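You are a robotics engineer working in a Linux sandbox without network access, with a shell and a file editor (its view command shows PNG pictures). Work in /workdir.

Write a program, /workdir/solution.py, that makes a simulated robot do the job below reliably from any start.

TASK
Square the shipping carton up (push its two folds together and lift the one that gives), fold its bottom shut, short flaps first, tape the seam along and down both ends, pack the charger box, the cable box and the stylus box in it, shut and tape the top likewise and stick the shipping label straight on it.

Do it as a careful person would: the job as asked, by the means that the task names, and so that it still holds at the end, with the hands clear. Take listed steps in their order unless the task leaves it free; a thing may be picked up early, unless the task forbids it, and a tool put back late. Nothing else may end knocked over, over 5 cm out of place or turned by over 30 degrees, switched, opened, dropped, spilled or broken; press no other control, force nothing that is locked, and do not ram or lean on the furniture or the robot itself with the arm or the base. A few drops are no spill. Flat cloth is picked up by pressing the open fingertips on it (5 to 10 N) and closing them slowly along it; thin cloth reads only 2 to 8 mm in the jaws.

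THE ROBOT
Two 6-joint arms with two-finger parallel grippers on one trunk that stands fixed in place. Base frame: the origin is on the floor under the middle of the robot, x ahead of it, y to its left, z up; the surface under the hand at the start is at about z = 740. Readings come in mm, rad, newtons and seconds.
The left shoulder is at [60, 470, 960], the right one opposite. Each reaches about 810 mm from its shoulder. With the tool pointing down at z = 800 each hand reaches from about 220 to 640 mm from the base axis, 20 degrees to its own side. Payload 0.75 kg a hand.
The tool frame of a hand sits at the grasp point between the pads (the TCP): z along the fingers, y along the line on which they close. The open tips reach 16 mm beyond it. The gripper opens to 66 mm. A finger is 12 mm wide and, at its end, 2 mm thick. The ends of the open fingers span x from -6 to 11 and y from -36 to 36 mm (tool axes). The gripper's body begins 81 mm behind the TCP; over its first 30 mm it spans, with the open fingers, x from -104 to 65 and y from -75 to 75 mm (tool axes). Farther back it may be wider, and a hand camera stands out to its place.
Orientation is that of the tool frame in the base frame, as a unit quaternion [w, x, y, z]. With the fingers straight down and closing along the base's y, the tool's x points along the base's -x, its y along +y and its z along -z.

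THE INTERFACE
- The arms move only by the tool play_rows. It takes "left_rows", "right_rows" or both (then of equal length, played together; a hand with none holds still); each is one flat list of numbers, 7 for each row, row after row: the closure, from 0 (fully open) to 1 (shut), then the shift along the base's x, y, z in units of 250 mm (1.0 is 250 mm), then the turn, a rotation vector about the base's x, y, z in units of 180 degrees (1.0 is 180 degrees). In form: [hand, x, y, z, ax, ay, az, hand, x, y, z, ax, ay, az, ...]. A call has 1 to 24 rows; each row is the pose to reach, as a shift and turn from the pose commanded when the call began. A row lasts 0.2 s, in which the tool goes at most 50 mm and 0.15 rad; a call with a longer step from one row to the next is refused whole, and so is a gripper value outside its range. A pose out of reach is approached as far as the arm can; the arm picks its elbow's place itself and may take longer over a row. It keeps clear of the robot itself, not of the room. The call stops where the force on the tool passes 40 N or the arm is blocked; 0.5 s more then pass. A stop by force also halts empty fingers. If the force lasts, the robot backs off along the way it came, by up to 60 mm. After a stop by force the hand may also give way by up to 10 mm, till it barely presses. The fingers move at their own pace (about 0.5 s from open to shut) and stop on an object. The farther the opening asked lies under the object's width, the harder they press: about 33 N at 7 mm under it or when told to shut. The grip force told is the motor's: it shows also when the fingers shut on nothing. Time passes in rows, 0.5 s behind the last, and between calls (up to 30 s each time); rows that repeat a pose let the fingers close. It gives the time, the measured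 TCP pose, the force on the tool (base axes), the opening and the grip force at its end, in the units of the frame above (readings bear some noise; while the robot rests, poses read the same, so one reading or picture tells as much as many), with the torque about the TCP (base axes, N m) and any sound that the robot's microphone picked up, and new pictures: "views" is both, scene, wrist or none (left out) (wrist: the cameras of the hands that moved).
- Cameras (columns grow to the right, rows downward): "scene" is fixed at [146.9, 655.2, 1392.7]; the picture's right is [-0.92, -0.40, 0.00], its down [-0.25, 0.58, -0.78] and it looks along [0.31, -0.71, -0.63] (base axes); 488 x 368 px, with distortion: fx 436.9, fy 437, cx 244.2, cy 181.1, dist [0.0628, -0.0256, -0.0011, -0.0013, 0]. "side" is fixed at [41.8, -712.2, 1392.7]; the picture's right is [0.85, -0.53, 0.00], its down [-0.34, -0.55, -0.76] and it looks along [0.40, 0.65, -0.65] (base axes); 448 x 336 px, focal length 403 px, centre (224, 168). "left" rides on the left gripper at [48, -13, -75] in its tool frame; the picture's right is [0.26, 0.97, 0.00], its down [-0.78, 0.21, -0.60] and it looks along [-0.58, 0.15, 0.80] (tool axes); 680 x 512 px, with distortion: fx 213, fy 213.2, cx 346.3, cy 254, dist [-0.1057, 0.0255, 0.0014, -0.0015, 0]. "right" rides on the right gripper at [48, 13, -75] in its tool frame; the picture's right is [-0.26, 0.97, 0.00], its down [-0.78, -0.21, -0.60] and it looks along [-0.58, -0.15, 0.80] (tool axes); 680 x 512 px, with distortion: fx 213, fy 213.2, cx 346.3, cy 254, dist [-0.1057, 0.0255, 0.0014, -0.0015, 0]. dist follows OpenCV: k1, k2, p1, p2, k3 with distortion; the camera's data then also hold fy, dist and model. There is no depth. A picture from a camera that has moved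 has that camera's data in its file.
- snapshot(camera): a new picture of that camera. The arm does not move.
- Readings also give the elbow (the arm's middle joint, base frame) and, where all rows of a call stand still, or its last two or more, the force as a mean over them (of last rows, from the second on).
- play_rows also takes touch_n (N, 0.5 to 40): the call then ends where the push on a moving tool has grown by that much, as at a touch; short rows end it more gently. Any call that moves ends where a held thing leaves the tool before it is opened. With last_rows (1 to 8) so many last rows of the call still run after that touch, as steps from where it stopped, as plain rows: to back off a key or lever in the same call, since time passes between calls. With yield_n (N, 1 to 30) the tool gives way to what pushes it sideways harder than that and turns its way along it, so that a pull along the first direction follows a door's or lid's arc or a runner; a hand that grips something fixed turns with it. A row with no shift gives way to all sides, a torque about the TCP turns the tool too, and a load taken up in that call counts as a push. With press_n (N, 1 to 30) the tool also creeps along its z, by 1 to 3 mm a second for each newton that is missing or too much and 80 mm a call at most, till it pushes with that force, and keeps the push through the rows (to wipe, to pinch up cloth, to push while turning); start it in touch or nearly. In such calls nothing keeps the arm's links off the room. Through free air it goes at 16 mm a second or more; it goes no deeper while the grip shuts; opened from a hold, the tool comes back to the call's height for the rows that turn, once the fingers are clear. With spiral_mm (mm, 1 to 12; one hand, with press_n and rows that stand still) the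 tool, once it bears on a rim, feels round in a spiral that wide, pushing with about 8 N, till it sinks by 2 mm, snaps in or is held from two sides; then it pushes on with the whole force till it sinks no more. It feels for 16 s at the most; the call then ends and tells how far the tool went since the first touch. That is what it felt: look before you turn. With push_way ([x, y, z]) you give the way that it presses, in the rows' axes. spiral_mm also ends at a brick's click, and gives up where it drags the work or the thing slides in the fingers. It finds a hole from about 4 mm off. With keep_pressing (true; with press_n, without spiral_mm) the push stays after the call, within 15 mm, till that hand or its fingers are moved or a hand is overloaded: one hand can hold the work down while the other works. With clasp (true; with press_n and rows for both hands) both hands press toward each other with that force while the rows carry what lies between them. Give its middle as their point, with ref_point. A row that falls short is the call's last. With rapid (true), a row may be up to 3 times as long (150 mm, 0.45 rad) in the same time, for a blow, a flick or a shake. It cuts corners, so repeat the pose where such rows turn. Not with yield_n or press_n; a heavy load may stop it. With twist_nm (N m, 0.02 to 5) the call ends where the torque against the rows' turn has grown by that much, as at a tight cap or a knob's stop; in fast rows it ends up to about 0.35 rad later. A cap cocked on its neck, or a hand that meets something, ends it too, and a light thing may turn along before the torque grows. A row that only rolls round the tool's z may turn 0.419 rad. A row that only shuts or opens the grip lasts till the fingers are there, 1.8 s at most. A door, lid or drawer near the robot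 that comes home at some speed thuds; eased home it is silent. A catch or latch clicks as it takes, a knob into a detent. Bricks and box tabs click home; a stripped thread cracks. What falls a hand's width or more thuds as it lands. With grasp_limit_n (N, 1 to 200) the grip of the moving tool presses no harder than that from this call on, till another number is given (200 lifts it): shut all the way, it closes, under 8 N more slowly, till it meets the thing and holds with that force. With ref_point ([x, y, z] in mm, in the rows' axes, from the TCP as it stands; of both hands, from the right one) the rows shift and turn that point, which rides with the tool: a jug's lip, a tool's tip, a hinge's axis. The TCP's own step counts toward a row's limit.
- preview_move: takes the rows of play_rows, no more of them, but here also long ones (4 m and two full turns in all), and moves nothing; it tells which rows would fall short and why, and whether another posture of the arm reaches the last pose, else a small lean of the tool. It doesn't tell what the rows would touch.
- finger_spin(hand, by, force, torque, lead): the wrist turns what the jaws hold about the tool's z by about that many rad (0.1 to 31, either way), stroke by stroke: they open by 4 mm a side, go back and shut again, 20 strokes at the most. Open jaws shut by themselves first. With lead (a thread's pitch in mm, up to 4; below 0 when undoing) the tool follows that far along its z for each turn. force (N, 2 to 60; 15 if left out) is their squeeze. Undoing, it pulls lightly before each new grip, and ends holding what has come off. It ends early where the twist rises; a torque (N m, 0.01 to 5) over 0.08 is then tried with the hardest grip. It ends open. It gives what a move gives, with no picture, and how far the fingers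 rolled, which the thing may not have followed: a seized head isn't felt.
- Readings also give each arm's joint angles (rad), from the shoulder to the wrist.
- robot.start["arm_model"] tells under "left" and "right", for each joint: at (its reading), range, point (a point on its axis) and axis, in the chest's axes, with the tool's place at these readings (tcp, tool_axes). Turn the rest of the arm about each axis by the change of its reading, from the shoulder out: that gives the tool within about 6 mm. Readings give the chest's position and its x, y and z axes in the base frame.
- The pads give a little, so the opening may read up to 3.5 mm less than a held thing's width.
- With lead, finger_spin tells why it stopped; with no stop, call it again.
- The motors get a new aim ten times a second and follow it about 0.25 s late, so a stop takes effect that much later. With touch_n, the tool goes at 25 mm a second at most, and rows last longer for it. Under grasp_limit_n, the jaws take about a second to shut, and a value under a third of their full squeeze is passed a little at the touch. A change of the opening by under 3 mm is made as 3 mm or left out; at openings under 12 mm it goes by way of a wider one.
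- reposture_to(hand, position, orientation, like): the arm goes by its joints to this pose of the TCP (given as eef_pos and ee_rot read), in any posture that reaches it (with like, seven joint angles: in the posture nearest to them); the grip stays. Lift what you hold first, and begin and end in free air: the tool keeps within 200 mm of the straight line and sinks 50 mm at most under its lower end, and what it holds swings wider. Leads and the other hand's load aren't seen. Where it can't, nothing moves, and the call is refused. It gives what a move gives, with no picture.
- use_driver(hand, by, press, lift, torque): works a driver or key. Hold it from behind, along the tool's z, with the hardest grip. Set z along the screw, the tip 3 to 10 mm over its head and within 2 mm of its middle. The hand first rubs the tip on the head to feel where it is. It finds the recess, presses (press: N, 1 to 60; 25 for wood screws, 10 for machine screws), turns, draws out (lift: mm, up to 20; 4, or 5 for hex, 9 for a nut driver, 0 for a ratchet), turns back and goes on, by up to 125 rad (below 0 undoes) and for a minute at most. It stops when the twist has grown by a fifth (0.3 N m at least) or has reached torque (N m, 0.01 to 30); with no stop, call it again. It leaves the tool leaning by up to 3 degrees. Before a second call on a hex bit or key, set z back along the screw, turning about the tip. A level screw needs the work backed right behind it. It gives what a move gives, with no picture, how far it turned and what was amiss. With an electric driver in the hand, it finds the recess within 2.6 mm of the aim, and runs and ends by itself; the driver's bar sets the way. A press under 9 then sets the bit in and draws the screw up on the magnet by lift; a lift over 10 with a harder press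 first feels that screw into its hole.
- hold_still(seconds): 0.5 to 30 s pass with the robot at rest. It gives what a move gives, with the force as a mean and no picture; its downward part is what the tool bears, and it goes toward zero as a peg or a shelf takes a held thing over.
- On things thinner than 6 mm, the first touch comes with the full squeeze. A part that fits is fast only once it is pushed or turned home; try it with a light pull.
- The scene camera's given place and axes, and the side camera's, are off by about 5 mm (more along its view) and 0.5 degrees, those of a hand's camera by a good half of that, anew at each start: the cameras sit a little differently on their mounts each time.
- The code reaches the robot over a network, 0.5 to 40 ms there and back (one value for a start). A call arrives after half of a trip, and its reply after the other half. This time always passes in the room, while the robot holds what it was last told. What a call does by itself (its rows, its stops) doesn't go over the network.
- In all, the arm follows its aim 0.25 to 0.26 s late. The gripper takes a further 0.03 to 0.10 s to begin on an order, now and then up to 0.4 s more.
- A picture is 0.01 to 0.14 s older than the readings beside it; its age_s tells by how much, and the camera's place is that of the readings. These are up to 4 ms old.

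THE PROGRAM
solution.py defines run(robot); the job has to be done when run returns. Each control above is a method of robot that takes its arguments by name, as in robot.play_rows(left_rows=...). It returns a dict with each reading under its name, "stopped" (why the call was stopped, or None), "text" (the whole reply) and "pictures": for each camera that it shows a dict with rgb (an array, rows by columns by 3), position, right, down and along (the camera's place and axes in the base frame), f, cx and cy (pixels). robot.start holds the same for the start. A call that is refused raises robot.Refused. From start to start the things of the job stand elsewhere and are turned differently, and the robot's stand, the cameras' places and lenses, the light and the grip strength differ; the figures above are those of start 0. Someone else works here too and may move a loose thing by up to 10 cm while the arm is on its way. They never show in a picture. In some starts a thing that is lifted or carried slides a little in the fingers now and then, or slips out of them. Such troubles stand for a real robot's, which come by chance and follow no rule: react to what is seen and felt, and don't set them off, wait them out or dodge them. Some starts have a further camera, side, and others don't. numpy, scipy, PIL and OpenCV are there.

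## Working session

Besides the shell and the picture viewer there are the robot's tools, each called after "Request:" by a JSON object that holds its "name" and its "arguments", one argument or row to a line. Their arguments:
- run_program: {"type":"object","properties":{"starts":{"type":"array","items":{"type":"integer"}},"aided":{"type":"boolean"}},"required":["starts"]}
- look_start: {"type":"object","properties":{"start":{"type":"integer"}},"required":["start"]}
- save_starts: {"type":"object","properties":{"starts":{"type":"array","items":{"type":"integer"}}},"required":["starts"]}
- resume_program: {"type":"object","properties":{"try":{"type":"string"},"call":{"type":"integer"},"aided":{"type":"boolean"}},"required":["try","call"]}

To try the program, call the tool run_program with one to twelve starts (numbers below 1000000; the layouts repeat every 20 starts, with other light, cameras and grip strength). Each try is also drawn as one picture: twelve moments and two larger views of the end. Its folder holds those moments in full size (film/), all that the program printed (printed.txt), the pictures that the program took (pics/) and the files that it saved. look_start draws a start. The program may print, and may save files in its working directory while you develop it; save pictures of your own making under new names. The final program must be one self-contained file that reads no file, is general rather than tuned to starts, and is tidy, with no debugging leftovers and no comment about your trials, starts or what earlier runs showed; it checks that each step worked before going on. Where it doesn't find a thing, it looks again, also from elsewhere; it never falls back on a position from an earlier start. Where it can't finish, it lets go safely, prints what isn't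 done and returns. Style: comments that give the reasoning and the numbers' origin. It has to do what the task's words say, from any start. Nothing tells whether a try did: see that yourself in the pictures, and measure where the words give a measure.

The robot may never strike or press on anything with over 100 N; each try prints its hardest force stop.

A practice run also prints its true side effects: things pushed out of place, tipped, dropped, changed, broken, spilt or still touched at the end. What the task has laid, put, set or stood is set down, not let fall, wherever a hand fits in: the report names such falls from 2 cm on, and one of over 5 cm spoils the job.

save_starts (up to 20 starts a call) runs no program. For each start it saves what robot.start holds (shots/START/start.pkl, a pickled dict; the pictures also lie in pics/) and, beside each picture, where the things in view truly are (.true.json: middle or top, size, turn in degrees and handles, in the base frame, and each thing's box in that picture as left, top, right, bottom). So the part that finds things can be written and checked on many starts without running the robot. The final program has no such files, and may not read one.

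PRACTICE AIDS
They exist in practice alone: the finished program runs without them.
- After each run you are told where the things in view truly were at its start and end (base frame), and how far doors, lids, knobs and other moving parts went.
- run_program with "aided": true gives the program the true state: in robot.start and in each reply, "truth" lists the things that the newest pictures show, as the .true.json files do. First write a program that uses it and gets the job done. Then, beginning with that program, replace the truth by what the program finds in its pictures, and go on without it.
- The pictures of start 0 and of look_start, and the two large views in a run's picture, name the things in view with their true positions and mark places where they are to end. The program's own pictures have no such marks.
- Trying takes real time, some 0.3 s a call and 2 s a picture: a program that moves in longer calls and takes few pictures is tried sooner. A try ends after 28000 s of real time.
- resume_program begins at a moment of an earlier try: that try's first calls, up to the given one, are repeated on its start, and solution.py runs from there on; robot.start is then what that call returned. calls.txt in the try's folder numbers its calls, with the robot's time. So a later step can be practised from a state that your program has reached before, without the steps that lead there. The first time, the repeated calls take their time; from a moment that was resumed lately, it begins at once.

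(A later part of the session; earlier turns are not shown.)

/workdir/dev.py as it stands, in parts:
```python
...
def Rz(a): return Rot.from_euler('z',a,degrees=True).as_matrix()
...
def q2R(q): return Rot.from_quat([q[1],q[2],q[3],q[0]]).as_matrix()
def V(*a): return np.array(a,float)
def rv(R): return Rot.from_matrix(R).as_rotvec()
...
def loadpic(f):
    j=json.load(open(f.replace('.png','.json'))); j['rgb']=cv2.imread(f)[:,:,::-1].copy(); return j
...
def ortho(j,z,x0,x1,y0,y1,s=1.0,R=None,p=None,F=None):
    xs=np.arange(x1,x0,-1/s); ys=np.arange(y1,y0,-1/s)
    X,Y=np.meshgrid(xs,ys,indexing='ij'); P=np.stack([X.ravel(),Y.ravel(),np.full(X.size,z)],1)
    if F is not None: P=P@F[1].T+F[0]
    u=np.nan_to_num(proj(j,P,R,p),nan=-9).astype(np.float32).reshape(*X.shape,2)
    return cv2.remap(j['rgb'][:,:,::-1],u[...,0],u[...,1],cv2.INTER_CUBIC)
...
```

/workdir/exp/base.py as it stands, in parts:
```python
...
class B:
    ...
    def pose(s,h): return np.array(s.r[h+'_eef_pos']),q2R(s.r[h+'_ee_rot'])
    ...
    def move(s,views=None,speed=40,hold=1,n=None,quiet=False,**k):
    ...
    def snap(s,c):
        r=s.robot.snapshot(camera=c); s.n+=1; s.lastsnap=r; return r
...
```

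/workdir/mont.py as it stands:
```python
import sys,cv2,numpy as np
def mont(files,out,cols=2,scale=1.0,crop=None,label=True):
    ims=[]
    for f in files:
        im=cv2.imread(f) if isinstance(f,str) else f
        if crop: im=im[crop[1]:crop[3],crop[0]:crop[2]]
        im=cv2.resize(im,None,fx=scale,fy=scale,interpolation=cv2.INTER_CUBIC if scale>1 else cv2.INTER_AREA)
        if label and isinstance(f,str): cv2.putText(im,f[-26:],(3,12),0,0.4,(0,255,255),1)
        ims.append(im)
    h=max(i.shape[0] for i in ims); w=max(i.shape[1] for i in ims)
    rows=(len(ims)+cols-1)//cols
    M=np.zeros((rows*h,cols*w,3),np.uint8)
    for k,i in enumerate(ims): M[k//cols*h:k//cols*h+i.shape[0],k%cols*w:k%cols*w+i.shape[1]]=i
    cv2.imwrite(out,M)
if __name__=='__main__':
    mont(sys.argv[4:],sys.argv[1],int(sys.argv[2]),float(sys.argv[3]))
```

View /workdir/v/a.png

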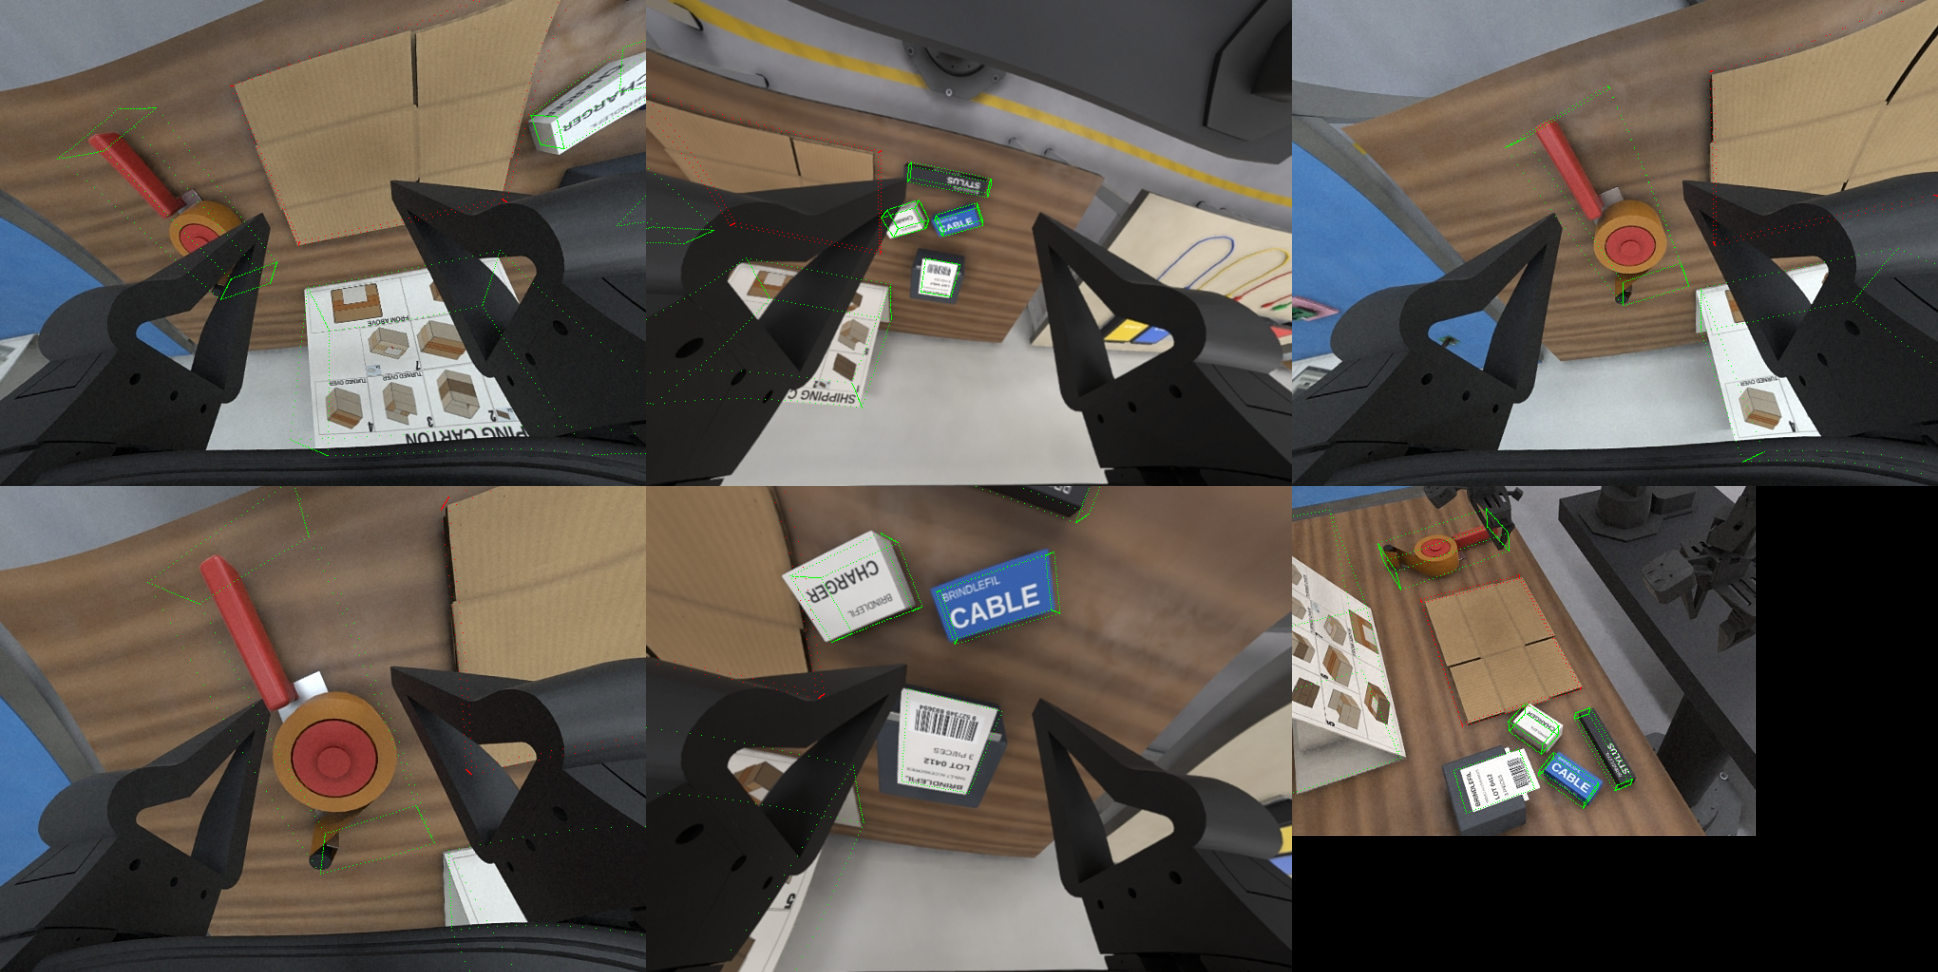

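```bash
cd /workdir; cat >> dev.py <<'E'
SG={'left':-1,'right':1}
def _r(ax,a):
    c,s=np.cos(a),np.sin(a)
    return np.array([[1,0,0],[0,c,-s],[0,s,c]]) if ax==0 else np.array([[c,0,s],[0,1,0],[-s,0,c]]) if ax==1 else np.array([[c,-s,0],[s,c,0],[0,0,1]])
TOOL=np.array([[0,0,1.],[0,1,0],[-1,0,0]])
def chain(h,q):
    s=SG[h]; S=V(60,-470*s,960)
    R1=_r(2,s*q[0]); R2=R1@_r(1,q[1]); E=S+R2@V(60,0,300); R3=R2@_r(1,q[2]-np.pi/2); W=E+R3@V(300,0,0)
    R4=R3@_r(0,s*q[3]); R5=R4@_r(1,q[4]); R6=R5@_r(0,s*q[5]); P=W+R6@V(199.7,0,0)
    ax=np.array([s*R1[:,2],R1[:,1],R1[:,1],s*R3[:,0],R4[:,1],s*R5[:,0]]); pt=np.array([S,S,E,W,W,W])
    return P,R6@TOOL,ax,pt
def fk(h,q): return chain(h,q)[:2]
def jac(h,q):
    P,R,ax,pt=chain(h,q); return np.vstack([np.cross(ax,P-pt).T,ax.T])
LIM=np.array([[-3.054,3.054],[-1.815,1.2217],[0.035,3.1067],[-3.054,3.054],[-1.8326,2.199],[-3.054,3.054]])
def ik(h,p,R,flip=False):
    s=SG[h]; S=V(60,-470*s,960); W=p-199.7*R[:,2]-S
    a=np.arctan2(W[1],W[0]); r=np.hypot(W[0],W[1]); d=np.hypot(r,W[2]); L=np.hypot(60,300); o=np.arctan2(60,300)
    c=(d*d-L*L-300**2)/(2*L*300)
    if abs(c)>1: return None
    e=np.arccos(c); q2=np.arctan2(r,W[2])-np.arctan2(300*np.sin(e),L+300*np.cos(e))-o; q3=e+o
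    R3=_r(2,a)@_r(1,q2+q3-np.pi/2); M=R3.T@R@TOOL.T
    f=-1 if flip else 1
    q5=f*np.arccos(np.clip(M[0,0],-1,1)); q4=np.arctan2(f*M[1,0],-f*M[2,0]); q6=np.arctan2(f*M[0,1],f*M[0,2])
    return V(s*a,q2,q3,s*q4,q5,s*q6)
def q6(r,h): return np.array(r[h+'_joint angles'])[[0,1,3,4,5,6]]
E
python3 -c "
from dev import *
L=pickle.load(open('runs/003_start8/log.pkl','rb'))
np.set_printoptions(precision=1)
pq=None
for r in L:
    h='right'; q=q6(r,h); p,R=fk(h,q); c=ik(h,*r['cmd'][h])
    if pq is None: pq=c; continue
    J=jac(h,q); tau=J.T@np.r_[np.array(r[h+'_force'])/1000,r[h+'_torque']]
    print(r['n'],p-r[h+'_eef_pos'],np.degrees(np.linalg.norm(rv(R@q2R(r[h+'_ee_rot']).T))).round(1),'dir',np.sign(np.round(c-pq,2)).astype(int),'err mrad',(q-c)*1000,'tau',np.round(tau,2).tolist()); pq=c
r=L[0];h='left';q=q6(r,h); p,R=fk(h,q);print(p-r[h+'_eef_pos'],rv(R@q2R(r[h+'_ee_rot']).T)*57,ik(h,p,R)-q)
"
```

```text
2 [0.2 0.2 0.1] 0.1 dir [ 1  1 -1 -1 -1  1] err mrad [ -2.2 -21.3  31.4   2.5  -6.8  -6.3] tau [-0.99, 0.95, 4.49, 0.34, 3.58, 0.03]
3 [0.1 0.3 0.3] 0.1 dir [ 1 -1  1 -1 -1  1] err mrad [-0.3 29.3  3.7 -6.6  2.   1.8] tau [2.37, 1.23, -3.44, -0.3, -2.77, 0.07]
4 [ 0.7  0.1 -0. ] 0.1 dir [ 1  1  1 -1 -1  1] err mrad [ -4.8 -13.5   4.4 -11.1  -1.4  -1.9] tau [-0.07, -2.61, -2.38, -0.54, -0.18, 0.06]
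5 [0.9 0.5 0.3] 0.1 dir [-1 -1  1  1  1 -1] err mrad [ 4.1 20.3 10.8  0.5 -9.8 -2.6] tau [0.13, 3.11, 2.38, 0.16, 0.16, -0.04]
6 [0.6 0.6 0.9] 0.2 dir [ 1 -1  1 -1 -1  1] err mrad [-1.8 20.2 -6.3  6.8 -1.7 -7.7] tau [0.15, 0.88, -3.04, -0.31, -1.41, 0.05]
7 [0.3 0.8 0.1] 0.1 dir [ 1  1  1 -1 -1  1] err mrad [-10.2 -19.1  -6.1  36.2  -1.1 -46.5] tau [-0.21, -2.03, -2.17, -0.19, -0.02, 0.09]
8 [0.6 0.2 0.4] 0.1 dir [ 1  1  1 -1  0  1] err mrad [-13.4 -25.9   1.5   4.3 -17.1 -16.2] tau [-0.34, -2.04, -1.63, -0.13, 0.26, 0.05]
9 [ 0.4  0.  -0.3] 0.2 dir [ 1  1 -1  1  1 -1] err mrad [ -8.1 -14.7  26.2 -27.7 -13.9  19.6] tau [-1.86, -0.6, 2.81, 0.42, 1.51, -0.05]
10 [0.2 0.5 0.3] 0.1 dir [-1 -1  1  1  1 -1] err mrad [ 0.4 14.6  5.1  5.   4.6 -4.6] tau [0.23, 2.54, 1.78, 0.06, -0.41, 0.02]
11 [ 0.6  0.2 -0.1] 0.1 dir [-1 -1  1  0 -1 -1] err mrad [ -3.2 -13.2   2.2  16.   12.5 -12.2] tau [0.32, 0.86, 3.9, -0.01, 1.95, -0.04]
12 [0.4 0.  0.2] 0.2 dir [ 1  1  1  0 -1 -1] err mrad [-10.3 -11.3  -9.8  21.   21.5 -13.8] tau [-0.3, -1.5, -2.21, -0.12, -0.43, 0.04]
13 [ 0.4  0.2 -0. ] 0.1 dir [ 0  1  1  0 -1  0] err mrad [ -8.3 -15.1  -6.9  21.   18.4 -16.8] tau [-0.24, -1.98, -1.75, -0.17, -0.01, -0.03]
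14 [ 0.   0.2 -0.4] 0.1 dir [ 0 -1 -1  0  1  0] err mrad [ -8.3  16.7   8.2  21.   12.5 -16.8] tau [0.23, 2.57, 1.83, 0.08, -0.32, -0.01]
15 [ 0.2 -0.1  0.1] 0.1 dir [ 1  1 -1 -1  1  1] err mrad [-10.1 -16.9  10.7  19.1   5.5 -15.8] tau [-0.26, 1.12, 4.4, 0.18, 2.29, 0.02]
16 [ 0.2 -0.4 -0.5] 0.1 dir [ 0  1  1 -1 -1  1] err mrad [ -9.1 -16.9   2.1  20.6  10.1 -17.4] tau [-0.24, -1.67, -0.98, -0.14, 0.33, -0.01]
17 [-0.1 -0.3 -0. ] 0.1 dir [ 0 -1 -1  1  1 -1] err mrad [ -9.1  23.1   7.7  14.1   7.5 -10.8] tau [-0.09, 2.69, 1.66, -0.0, -0.46, 0.01]
18 [0.7 0.2 0.2] 0.1 dir [ 1 -1  1 -1 -1  1] err mrad [  4.7  11.4  -5.5 -10.1  14.1   8. ] tau [0.35, 0.01, -3.93, -0.11, -2.18, 0.02]
19 [0.5 0.3 0.1] 0.1 dir [ 0  1  1 -1 -1  1] err mrad [  2.7 -25.4   4.7 -16.7   7.6  11.1] tau [0.21, -2.08, -2.11, -0.03, -0.3, 0.07]
20 [ 0.2 -0.  -0.1] 0.1 dir [ 0 -1 -1  1  1 -1] err mrad [  2.7   4.4  12.5 -14.1   9.1  14. ] tau [0.01, 2.94, 2.23, 0.18, -0.24, -0.03]
21 [ 0.4  0.2 -0.3] 0.1 dir [-1  1 -1  1  1 -1] err mrad [ -0.6   7.3 -17.    9.4  39.7   8.3] tau [0.58, 1.25, 4.68, -0.0, 2.64, 0.04]
22 [ 0.4 -0.4 -0.5] 0.1 dir [-1  1 -1 -1  1 -1] err mrad [  2.7  13.7 -26.    1.1  47.7   8.6] tau [0.78, 1.26, 4.41, 0.2, 2.56, 0.04]
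23 [0.5 0.3 0.2] 0.1 dir [ 0  1  1  1 -1 -1] err mrad [  2.7  -1.4 -26.9  -4.4  57.    9.1] tau [0.4, -2.56, -2.14, 0.27, -0.23, 0.0]
24 [ 0.4 -0.7 -0.2] 0.2 dir [ 0 -1 -1 -1  1  1] err mrad [  0.7  53.7 -26.    3.1  42.7   1.6] tau [-0.25, 2.95, 1.41, -0.14, -0.65, -0.06]
25 [ 0.3 -0.2 -0.6] 0.1 dir [-1 -1  1 -1 -1 -1] err mrad [  7.2  51.1 -34.9   0.4  49.6  10.7] tau [0.03, -0.21, -4.39, 0.34, -2.94, 0.03]
26 [ 0.1 -0.2 -0.2] 0.0 dir [ 0  1  1  1 -1 -1] err mrad [  3.2   4.4 -30.7  -4.   52.1   9.4] tau [0.79, -1.74, -1.56, 0.31, -0.12, -0.03]
27 [ 0.1 -0.1 -0.3] 0.0 dir [ 0 -1 -1 -1  1  1] err mrad [  3.2  48.1 -25.9   0.4  47.6   0.7] tau [0.1, 2.54, 1.42, 0.05, -0.49, -0.01]
[ 0.1 -0.7  0.1] [-0.1  0.1 -0.1] [ 0.  0. -0.  0.  0.  0.]
```

```bash
cd /workdir; cat >> dev.py <<'E'
def things(s):
    T={}
    for f in glob.glob(f'shots/{s}/pics/*.true.json'):
        for t in json.load(open(f))['things']: T[t['name']]=t
    return T
E
python3 -c "
from dev import *
ims=[]
for s in range(20):
    T=things(s); sc=0.31
    a=ortho(loadpic(f'shots/{s}/pics/000_left.png'),740,0,950,-850,650,sc); b=ortho(loadpic(f'shots/{s}/pics/000_right.png'),740,0,950,-850,650,sc)
    im=np.maximum(a,b); im[:, :int(600*sc)]=a[:, :int(600*sc)];im[:, int(850*sc):]=b[:, int(850*sc):]
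    px=lambda p:(int((650-p[1])*sc),int((950-p[0])*sc))
    for n,t in T.items():
        if len(t.get('size',[]))==3:
            c=V(*t['centre']); sz=V(*t['size']); R=Rz(t['yaw'])
            if n=='shipping carton': c=c+R@V(75,0,0); sz=V(370,254,0)
            cv2.polylines(im,[np.array([px(c+R@(sz/2*V(i,k,0))) for i,k in((1,1),(1,-1),(-1,-1),(-1,1))])],True,(0,255,0),1)
    for x in (200,400,600): cv2.line(im,px((x,650)),px((x,-850)),(255,255,0),1)
    cv2.line(im,px((0,0)),px((950,0)),(255,255,0),1)
    cv2.putText(im,str(s),(5,20),0,0.7,(0,255,255),2); ims.append(im)
    print(s,[(n[:7],T[n]['centre'][:2],T[n]['yaw']) for n in('leaflet','red tape gun','label feeder') if n in T])
mont(ims,'v/a.png',4,1)
"
```

```text
0 []
1 []
2 [('label f', [511.0, 95.0], -90.0)]
3 []
4 [('label f', [511.0, 95.0], -90.0)]
5 [('red tap', [422.0, -557.0], 7.0), ('label f', [620.0, 77.0], -62.0)]
6 [('red tap', [499.0, -686.0], 10.0), ('label f', [611.0, -5.0], -90.0)]
7 [('red tap', [422.0, -658.0], -8.0), ('label f', [514.0, -15.0], -98.0)]
8 [('leaflet', [633.0, -243.0], -88.0), ('label f', [494.0, 63.0], -70.0)]
9 [('leaflet', [635.0, -385.0], -94.0), ('label f', [449.0, 38.0], -84.0)]
10 [('leaflet', [782.0, -228.0], -91.0), ('label f', [587.0, 57.0], -85.0)]
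11 [('leaflet', [622.0, -259.0], -92.0), ('red tap', [486.0, -602.0], 17.0), ('label f', [361.0, 89.0], -89.0)]
12 [('label f', [561.0, 45.0], -90.0)]
13 []
14 [('leaflet', [704.0, -155.0], -108.0), ('label f', [551.0, 172.0], -107.0)]
15 [('label f', [461.0, 45.0], -90.0)]
16 [('label f', [600.0, 62.0], -90.0)]
17 [('label f', [611.0, -5.0], -90.0)]
18 [('leaflet', [824.0, -250.0], -90.0), ('red tap', [499.0, -586.0], 10.0)]
19 [('label f', [545.0, 130.0], -60.0)]
```

View /workdir/v/a.png

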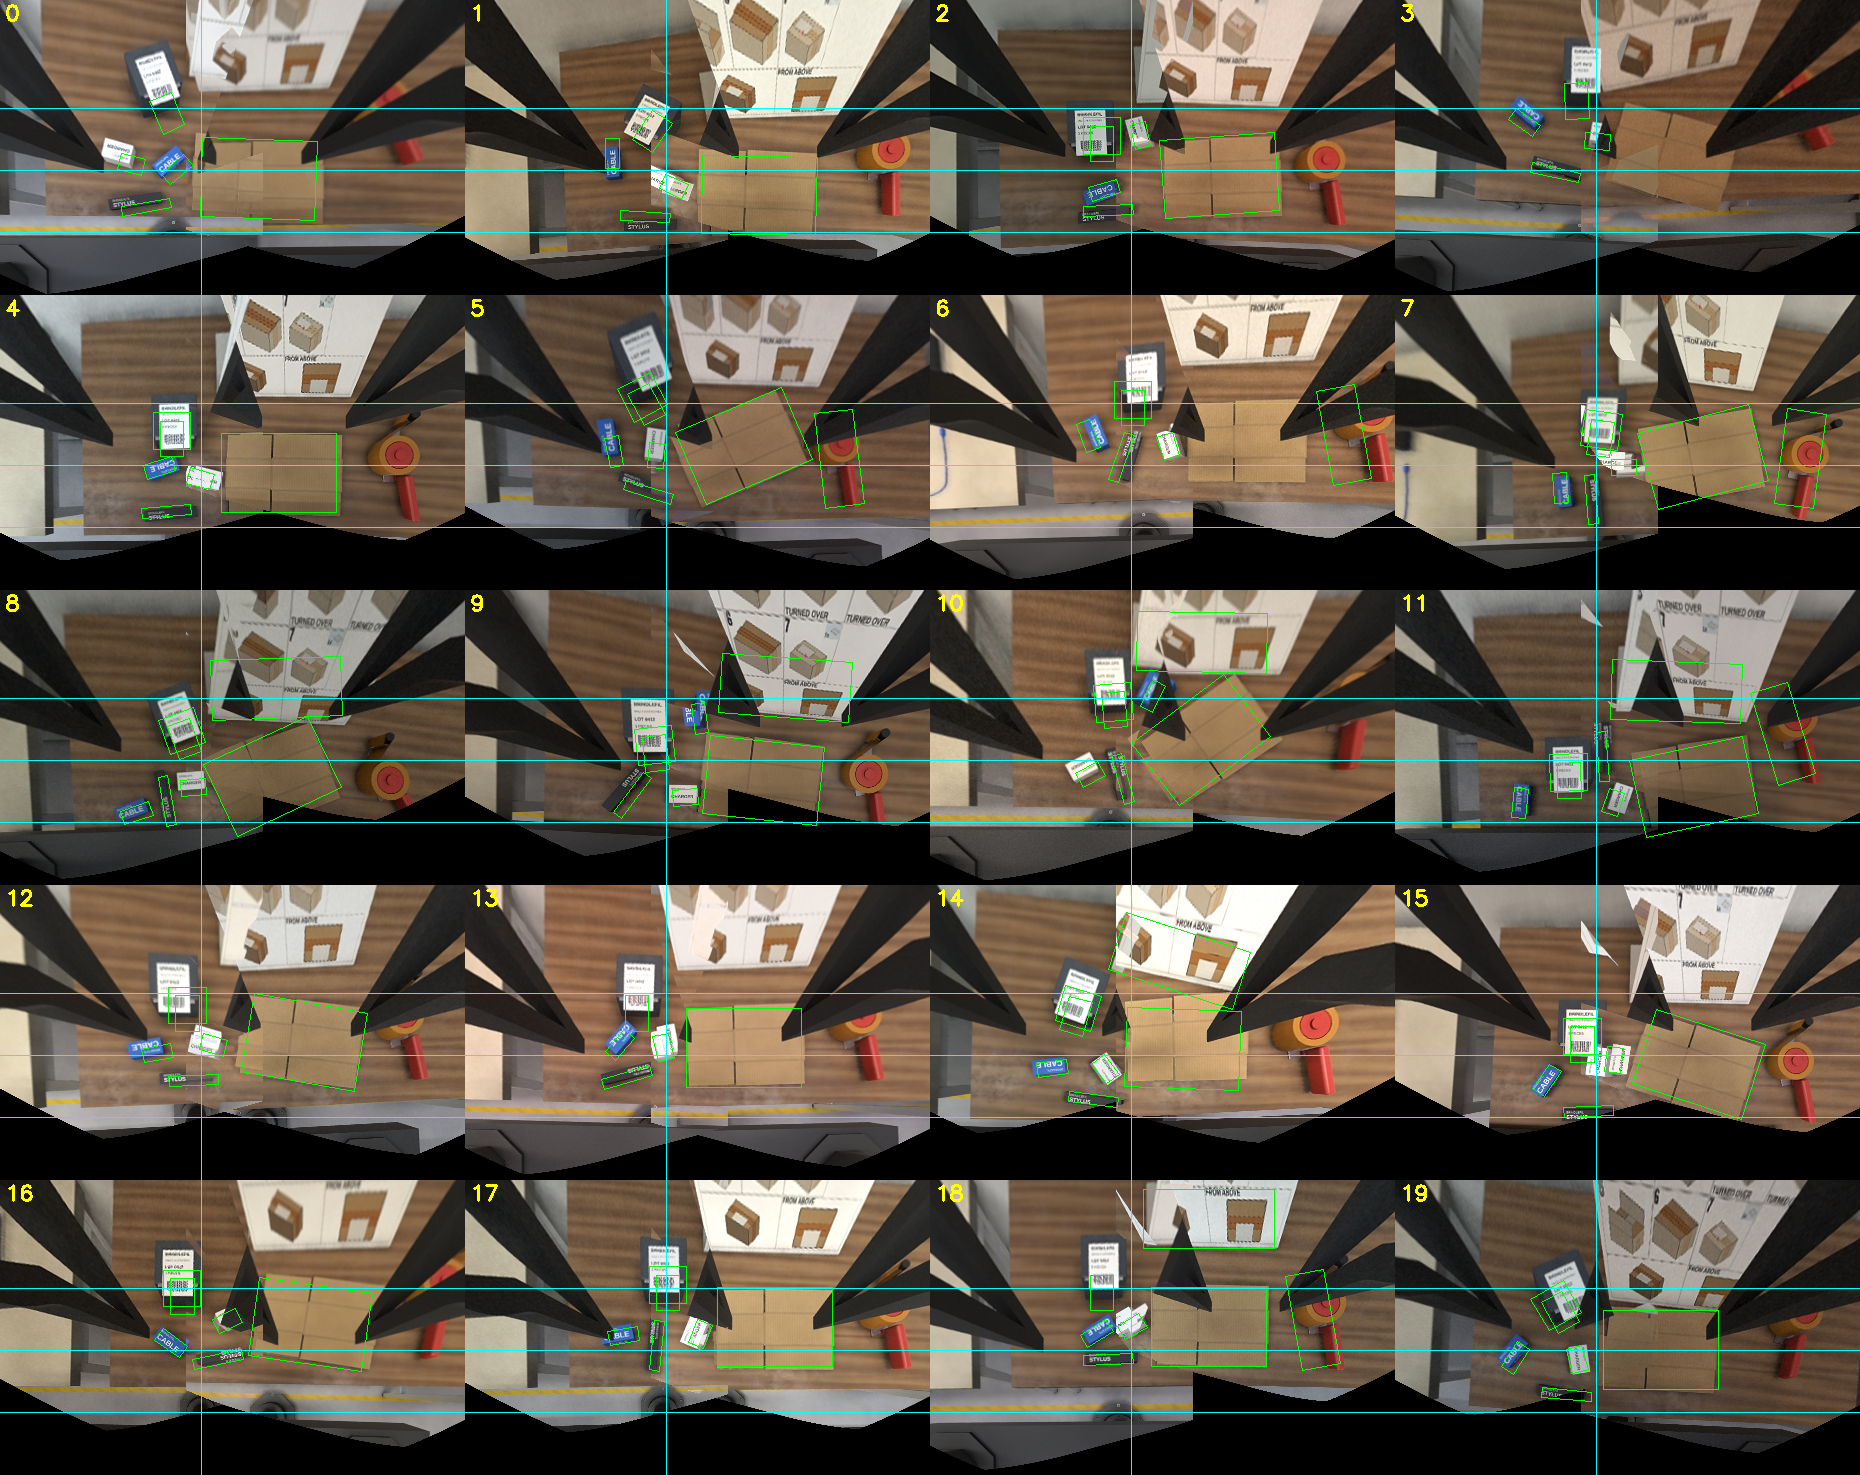

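```bash
cd /workdir; cat >> exp/base.py <<'E'
def tool(z,y):
    z=np.array(z,float); z/=np.linalg.norm(z); y=np.array(y,float); y=y-z*(y@z); y/=np.linalg.norm(y)
    return np.array([np.cross(y,z),y,z]).T
def cstate(b):
    o=[]
    for t in b.r['truth']:
        n=t['name']
        if n=='shipping carton': o.insert(0,f"C{t['centre']} yaw{t['yaw']} tilt{t['tilt']}")
        elif 'now' in t: o.append(''.join(w[0] if w!='back' else 'k' for w in n.split()[2:4])+f"={t['now']:.0f}")
    print('   ',' '.join(o[:1]+sorted(o[1:])))
def settle(b,h,p,R,g=None,n=2):
    g=b.g[h] if g is None else g
    b.move(quiet=True,**{h:(p,R,g)})
    for i in range(n):
        q,Q=b.pose(h); c,C=b.cmd[h]
        b.move(quiet=True,hold=0,**{h:(c+(p-q),R@Q.T@C,g)})
    print(h,'settled',b.pose(h)[0]-p,np.degrees(rv(b.pose(h)[1]@R.T)))
def rel(b,h,d,**k): return b.move(**{h:(b.cmd[h][0]+V(*d),None)},**k)
E
cat > exp/e2.py <<'E'
def main(b):
    cx,yl,yr=401,-22,-392
    RL=tool((0,-1,-1),(1,0,0)); RR=tool((0,.25,-1),(-1,0,0))
    b.move(left=([cx,yl+40,850],RL),right=([cx,yr-20,850],RR),views='both')
    settle(b,'left',V(cx,yl+25,775),RL); settle(b,'right',V(cx,yr-20,775),RR)
    for i in range(6):
        b.move(left=(b.cmd['left'][0]-V(0,0,5),None),right=(b.cmd['right'][0]-V(0,0,4),None),hold=0)
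    b.snap('left'); b.snap('right');b.snap('scene')
    cstate(b)
    for i in range(5):
        b.move(left=(b.cmd['left'][0]-V(0,6,0),None),right=(b.cmd['right'][0]+V(0,8,0),None),hold=0); cstate(b)
    b.snap('left'); b.snap('right');b.snap('scene')
    p0=b.cmd['right'][0]
    for a in range(10,101,10):
        t=np.radians(a)
        b.move(right=(p0+V(0,150*(1-np.cos(t)),145*np.sin(t)),None),hold=0,speed=10,views='scene' if a in(30,60,90) else None); cstate(b)
    b.snap('scene')
    rel(b,'right',(0,-60,0),speed=10,views='scene');cstate(b)
    rel(b,'right',(0,-60,30),speed=10,views='scene');cstate(b)
    b.r=b.robot.hold_still(seconds=5);cstate(b)
E
cat exp/base.py exp/e2.py > solution.py
```

```text
(no output)
```

Request:
{"name": "run_program", "arguments": {
  "starts": [19],
  "aided": true
}}

```text
start 19: the program ran to its end; ended at 39 s after 38 calls; force stops 1, the hardest at 43 N; side effects: none; picture: runs/004_start19/film.png
truly, at the start (base frame, mm): shipping carton middle [401.0, -132.0, 742.0], turned -90.0 degrees; charger box middle [370.0, 62.0, 758.0], turned -165.0 degrees; shipping carton inside top [357.0, -132.0, 818.0], turned -90.0 degrees; cable box middle [375.0, 262.0, 752.0], turned -33.0 degrees; stylus box middle [257.0, 96.0, 751.0], turned -95.0 degrees; shipping label middle [523.0, 117.0, 815.0], turned -60.0 degrees; label feeder middle [545.0, 130.0, 777.0], turned -60.0 degrees; shipping carton left bottom flap middle [316.0, -97.0, 748.0], turned to 0.0 degrees (shut 90.0, open 0.0); shipping carton front bottom flap middle [313.0, -132.0, 742.0], turned to 0.0 degrees (shut 90.0, open 0.0); shipping carton left wall middle [401.0, -97.0, 748.0], turned to 2.0 degrees (shut 90.0, open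 0.0); shipping carton back bottom flap middle [313.0, -282.0, 751.0], turned to 0.0 degrees (shut 90.0, open 0.0); shipping carton back wall middle [402.0, -282.0, 751.0], turned to 178.0 degrees (shut 90.0, open 0.0); shipping carton left top flap middle [486.0, -97.0, 748.0], turned to 0.0 degrees (shut 90.0, open 0.0); shipping carton right bottom flap middle [317.0, -317.0, 744.0], turned to -0.0 degrees (shut 90.0, open 0.0); shipping carton right wall middle [402.0, -317.0, 744.0], turned to 2.0 degrees (shut 90.0, open 0.0); shipping carton front top flap middle [490.0, -132.0, 742.0], turned to 0.0 degrees (shut 90.0, open 0.0)
truly, at the end (base frame, mm): shipping carton middle [398.0, -112.0, 742.0], turned -90.0 degrees; charger box middle [370.0, 61.0, 758.0], turned -165.0 degrees; shipping carton inside top [353.0, -112.0, 818.0], turned -90.0 degrees; cable box middle [375.0, 262.0, 752.0], turned -33.0 degrees; stylus box middle [257.0, 96.0, 751.0], turned -95.0 degrees; shipping label middle [523.0, 117.0, 815.0], turned -60.0 degrees; shipping carton left wall middle [398.0, -77.0, 748.0], turned to 2.0 degrees (shut 90.0, open 0.0); shipping carton left top flap middle [483.0, -77.0, 748.0], turned to 0.0 degrees (shut 90.0, open 0.0); shipping carton front top flap middle [487.0, -112.0, 742.0], turned to 0.0 degrees (shut 90.0, open 0.0); shipping carton left bottom flap middle [313.0, -77.0, 748.0], turned to 0.0 degrees (shut 90.0, open 0.0); shipping carton front bottom flap middle [309.0, -112.0, 742.0], turned to 0.0 degrees (shut 90.0, open 0.0); shipping carton right wall middle [398.0, -297.0, 744.0], turned to 2.0 degrees (shut 90.0, open 0.0); shipping carton back wall middle [398.0, -262.0, 751.0], turned to 178.0 degrees (shut 90.0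, open 0.0); shipping carton right top flap middle [483.0, -297.0, 744.0], turned to -0.0 degrees (shut 90.0, open 0.0); shipping carton back top flap middle [487.0, -262.0, 751.0], turned to 0.0 degrees (shut 90.0, open 0.0); shipping carton right bottom flap middle [313.0, -297.0, 744.0], turned to -0.0 degrees (shut 90.0, open 0.0)
truly, parts that move: shipping carton left bottom flap turns from 90 (shut) to 0 (open) degrees: 0 at the start, 0 to 0 on the way, 0 at the end; shipping carton front bottom flap turns from 90 (shut) to 0 (open) degrees: 0 at the start, 0 to 0 on the way, 0 at the end; shipping carton left wall turns from 90 (shut) to 0 (open) degrees: 2 at the start, 2 to 2 on the way, 2 at the end; shipping carton back bottom flap turns from 90 (shut) to 0 (open) degrees: 0 at the start, 0 to 0 on the way, 0 at the end; shipping carton back wall turns from 90 (shut) to 0 (open) degrees: 178 at the start, 178 to 178 on the way, 178 at the end; shipping carton left top flap turns from 90 (shut) to 0 (open) degrees: 0 at the start, 0 to 0 on the way, 0 at the end; shipping carton right bottom flap turns from 90 (shut) to 0 (open) degrees: -0 at the start, -0 to -0 on the way, -0 at the end; shipping carton right wall turns from 90 (shut) to 0 (open) degrees: 2 at the start, 2 to 2 on the way, 2 at the end
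 C[398.0, -112.0, 742.0] yaw-90.0 tilt0 fb=0 ft=0 kb=0 kw=178 lb=0 lt=0 lw=2 rb=-0 rt=-0 rw=2
#27 t=21.3 r cmd[ 400.6 -352.7  813.1] err[ -3.8 -12.    4.7] rot[ 0.6  2.  -0.3] F[-1.7 -0.5 -8.8] T[-0.01, -0.29, -0.1] op 66.0 0.1 
    C[398.0, -112.0, 742.0] yaw-90.0 tilt0 fb=0 ft=0 kb=0 kw=178 lb=0 lt=0 lw=2 rb=-0 rt=-0 rw=2
#28 t=22.5 r cmd[ 400.6 -337.7  833.8] err[ -3.7 -12.    4.5] rot[ 0.6  1.9 -0.3] F[-1.  -0.3 -8.8] T[0.05, -0.33, -0.13] op 66.0 0.1 
    C[398.0, -112.0, 742.0] yaw-90.0 tilt0 fb=0 ft=0 kb=0 kw=178 lb=0 lt=0 lw=2 rb=-0 rt=-0 rw=2
#29 t=23.6 r cmd[ 400.6 -319.2  851.7] err[ -2.4 -10.9   4. ] rot[ 0.5  2.  -0.3] F[-1.  -0.3 -8.5] T[0.07, -0.29, -0.13] op 66.0 0.1 
    C[398.0, -112.0, 742.0] yaw-90.0 tilt0 fb=0 ft=0 kb=0 kw=178 lb=0 lt=0 lw=2 rb=-0 rt=-0 rw=2
#30 t=24.7 r cmd[ 400.6 -297.8  866.2] err[ -1.  -11.3   2.8] rot[ 0.3  2.  -0.3] F[-1.6  0.  -9.1] T[0.08, -0.33, -0.09] op 66.0 0.2 
    C[398.0, -112.0, 742.0] yaw-90.0 tilt0 fb=0 ft=0 kt=0 kw=178 lb=0 lt=0 lw=2 rb=-0 rt=-0 rw=2
#31 t=25.9 r cmd[ 400.6 -274.1  876.9] err[ -0.9 -11.7   3.5] rot[ 0.2  1.7 -0.3] F[-1.7 -1.6 -8.4] T[0.13, -0.29, -0.08] op 66.0 0.1 
    C[398.0, -112.0, 742.0] yaw-90.0 tilt0 fb=0 ft=0 kb=0 kt=0 kw=178 lb=0 lt=0 lw=2 rt=-0 rw=2
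#32 t=27.0 r cmd[ 400.6 -248.8  883.4] err[  0.3 -10.9  10.6] rot[ 0.5  0.8 -0.3] F[-7.2 -4.6 -4.5] T[0.18, -0.29, -0.13] op 66.0 0.1 
    C[398.0, -112.0, 742.0] yaw-90.0 tilt0 fb=0 ft=0 kb=0 kt=0 kw=178 lb=0 lt=0 lw=2 rt=-0 rw=2
#33 t=28.2 r cmd[ 400.6 -222.8  885.6] err[ 1.1 -9.5 17.6] rot[ 0.8  0.  -0.2] F[-11.9  -7.4  -1.6] T[0.16, -0.26, -0.07] op 66.0 0.1 
    C[398.0, -112.0, 742.0] yaw-90.0 tilt0 fb=0 ft=0 kb=0 kt=0 kw=178 lb=0 lt=0 lw=2 rt=-0 rw=2
#34 t=29.3 r cmd[ 400.6 -196.8  883.4] err[  2.  -11.4  17.1] rot[ 0.7  0.1 -0.3] F[-11.2  -8.1  -1.7] T[0.11, -0.15, -0.04] op 66.0 0.0 
    C[398.0, -112.0, 742.0] yaw-90.0 tilt0 fb=0 ft=0 kb=0 kt=0 kw=178 lb=0 lt=0 lw=2 rt=-0 rw=2
#36 t=31.5 r cmd[ 400.6 -256.8  883.4] err[ 1.5 -7.2  6.5] rot[0.1 1.5 0.1] F[14.5  5.9 -2.3] T[-0.17, 0.31, 0.09] op 66.0 0.0 
    C[398.0, -112.0, 742.0] yaw-90.0 tilt0 fb=0 ft=0 kb=0 kt=0 kw=178 lb=0 lt=0 lw=2 rt=-0 rw=2
#37 t=33.7 r cmd[ 400.6 -316.8  913.4] err[ 5.1 -7.6  7.4] rot[ 0.5  1.2 -0.2] F[12.5  5.4 -3.6] T[-0.01, -0.35, -0.09] op 66.0 0.1 
    C[398.0, -112.0, 742.0] yaw-90.0 tilt0 fb=0 ft=0 kt=0 kw=178 lb=0 lt=0 lw=2 rb=-0 rt=-0 rw=2
    C[398.0, -112.0, 742.0] yaw-90.0 tilt0 fb=0 ft=0 kt=0 kw=178 lb=0 lt=0 lw=2 rb=-0 rt=-0 rw=2
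```

```bash
cd /workdir; D=$(ls -d runs/*|tail -1); head -n -22 $D/printed.txt | cut -c1-200; python3 mont.py v/a.png 4 0.7 $(ls $D/pics/*.png | tail -12)
```

```text
#1 t=3.7 l cmd[401.  18. 850.] err[-4.1  1.5  2.7] rot[-0.1  1.1 -0.8] F[-6.8  6.   3.6] T[0.08, -0.13, 0.07] op 66.0 0.2 
#1 t=3.7 r cmd[ 401. -412.  850.] err[-6.1  1.1  5.5] rot[0.6 1.6 0.5] F[-10.9   0.    2.3] T[-0.02, 0.31, 0.12] op 66.0 0.2 
left settled [ 2.9 -3.1  0.5] [-0.2 -0.7  0.1]
right settled [ 0.  -0.1 -1.5] [-0.1  0.  -0.2]
#8 t=9.8 l cmd[403.2  -0.9 765.8] err[0.4 0.2 9.1] rot[-0.7  0.7 -1.2] F[-1.1  1.1  6. ] T[0.1, -0.06, -0.16] op 66.0 0.0 
#8 t=9.8 r cmd[ 400.6 -412.8  760.6] err[-0.1  0.5  9.6] rot[0.7 1.  0.5] F[3.4 1.4 4.9] T[0.04, 0.3, 0.12] op 66.0 0.1 
#9 t=10.6 l cmd[403.2  -0.9 760.8] err[-1.1 -0.1 11.1] rot[-0.7  0.3 -1.7] F[-2.9  2.3  8.5] T[0.24, -0.18, -0.18] op 66.0 0.1 
#9 t=10.6 r cmd[ 400.6 -412.8  756.6] err[-0.7  0.5  8.5] rot[0.6 1.1 0.5] F[2.9 0.3 5.3] T[0.05, 0.3, 0.1] op 66.0 0.1 
#10 t=11.3 l cmd[403.2  -0.9 755.8] err[-3.2 -1.2 11. ] rot[-0.7  0.  -2.2] F[-6.4  4.6  9.5] T[0.46, -0.35, -0.16] op 66.0 0.0 
#10 t=11.3 r cmd[ 400.6 -412.8  752.6] err[-0.5  0.3  9.1] rot[0.7 1.  0.3] F[2.9 1.4 5.3] T[0.05, 0.31, 0.13] op 66.0 0.0 
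#11 t=12.1 l cmd[403.2  -0.9 750.8] err[-3.5 -2.  13.3] rot[-0.8  0.1 -2.1] F[-13.3   9.6  15.1] T[0.67, -0.88, 0.48] op 66.0 0.0 
#11 t=12.1 r cmd[ 400.6 -412.8  748.6] err[-0.9  0.2  9.3] rot[0.7 1.  0.5] F[1.7 0.8 8.6] T[0.04, 0.25, 0.14] op 66.0 0.0 
#12 t=12.8 l cmd[403.2  -0.9 745.8] err[-2.4 -3.4 17.9] rot[-1.1 -0.3 -2. ] F[-15.4  12.4  18.8] T[0.9, -1.22, 0.83] op 66.0 0.1 
#12 t=12.8 r cmd[ 400.6 -412.8  744.6] err[-0.2 -0.1 12.5] rot[0.9 0.8 0.4] F[-3.9 -1.2 20.3] T[0.06, -0.02, 0.01] op 64.7 0.0 
#13 t=13.6 l cmd[403.2  -0.9 740.8] err[-1.2 -5.  22.6] rot[-1.3 -0.8 -2.2] F[-16.3  14.3  22.1] T[1.05, -1.52, 1.06] op 66.0 0.0 
#13 t=13.6 r cmd[ 400.6 -412.8  740.6] err[ 0.2 -0.3 16.1] rot[1.  0.7 0.6] F[-10.   -1.8  28.4] T[0.06, -0.08, 0.03] op 64.0 0.1 
    C[401.0, -132.0, 742.0] yaw-90.0 tilt0 ft=0 kb=0 kt=0 kw=178 lb=0 lt=0 lw=2 rb=-0 rt=-0 rw=2
STOPPED stopped in row 1 (right hand): the force on the tool passed its limit at 43 N (the readings are from after the stop); the commanded pose is now the measured one
#17 t=14.7 l cmd[403.2  -6.9 740.8] err[ 0.4 -3.9 22.4] rot[-1.4 -1.1 -2.2] F[-2.6  0.7  3.2] T[0.6, -0.66, 0.52] op 66.0 0.1 
#17 t=14.7 r cmd[ 400.6 -404.8  740.6] err[-0.1 -7.9 16.8] rot[ 1.1  0.7 -0.2] F[-2.1 -2.1  9.9] T[-0.21, -0.63, -0.14] op 64.4 0.0 
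    lw=2 fb=0 ft=0 kb=0 kt=0 kw=178 lb=0 lt=0 rb=-0 rt=-0 rw=2
#18 t=15.5 l cmd[403.2 -12.9 740.8] err[ 2.1 -0.6 25. ] rot[-1.6 -0.9 -1.8] F[-7.9  9.4  4.9] T[-0.02, -0.06, 0.08] op 66.0 0.0 
#18 t=15.5 r cmd[ 400.6 -396.8  740.6] err[  0.1 -14.6  17.4] rot[ 1.   1.  -1.3] F[ -5.9 -10.5  11.6] T[-0.01, 0.02, -0.25] op 64.7 0.0 
    lw=2 fb=0 ft=0 kb=0 kt=0 kw=178 lb=0 lt=0 rb=-0 rt=-0 rw=2
#19 t=16.2 l cmd[403.2 -18.9 740.8] err[ 1.8 -0.6 28.8] rot[-2. -1. -2.] F[-9.4  9.9  5.5] T[-0.1, 0.18, -0.11] op 66.0 0.0 
#19 t=16.2 r cmd[ 400.6 -388.8  740.6] err[ 0.9 -9.7 17.7] rot[ 1.   0.4 -0.3] F[-2.4 -0.8  3.2] T[0.03, 0.26, 0.11] op 66.0 0.1 
    lw=2 fb=0 ft=0 kb=0 kt=0 kw=178 lb=0 lt=0 rb=-0 rt=-0 rw=2
#20 t=17.0 l cmd[403.2 -24.9 740.8] err[ 1.7 -1.6 28.3] rot[-1.9 -1.1 -2. ] F[-9.1 10.9  5.6] T[-0.14, 0.22, -0.16] op 66.0 0.0 
#20 t=17.0 r cmd[ 400.6 -380.8  740.6] err[  0.1 -10.2  17.5] rot[ 1.   0.4 -0.1] F[-2.9 -2.2  2.4] T[0.08, 0.32, 0.15] op 66.0 0.0 
    lw=2 fb=0 ft=0 kb=0 kt=0 kw=178 lb=0 lt=0 rb=-0 rt=-0 rw=2
#21 t=17.7 l cmd[403.2 -30.9 740.8] err[ 2.7 -0.6 29.3] rot[-1.9 -1.1 -2. ] F[-9.1 10.7  6. ] T[-0.11, 0.14, -0.1] op 66.0 0.1 
#21 t=17.7 r cmd[ 400.6 -372.8  740.6] err[ -0.3 -10.4  17.5] rot[ 1.   0.2 -0. ] F[-5.5 -1.7  3.9] T[0.04, 0.31, 0.17] op 66.0 0.0 
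    lw=2 fb=0 ft=0 kb=0 kt=0 kw=178 lb=0 lt=0 rb=-0 rt=-0 rw=2
#25 t=19.0 r cmd[ 400.6 -370.5  765.8] err[ -5.5 -11.    4.6] rot[ 0.8  2.  -0.3] F[-2.7 -0.7 -9.6] T[-0.06, -0.32, -0.11] op 66.0 0.0 
    C[398.0, -112.0, 742.0] yaw-90.0 tilt0 fb=0 ft=0 kb=0 kw=178 lb=0 lt=0 lw=2 rb=-0 rt=-0 rw=2
#26 t=20.1 r cmd[ 400.6 -363.8  790.2] err[ -5.  -10.1   4. ] rot[ 0.8  2.  -0.2] F[-2.2 -0.9 -8.9] T[0.0, -0.31, -0.12] op 66.0 0.0 
```

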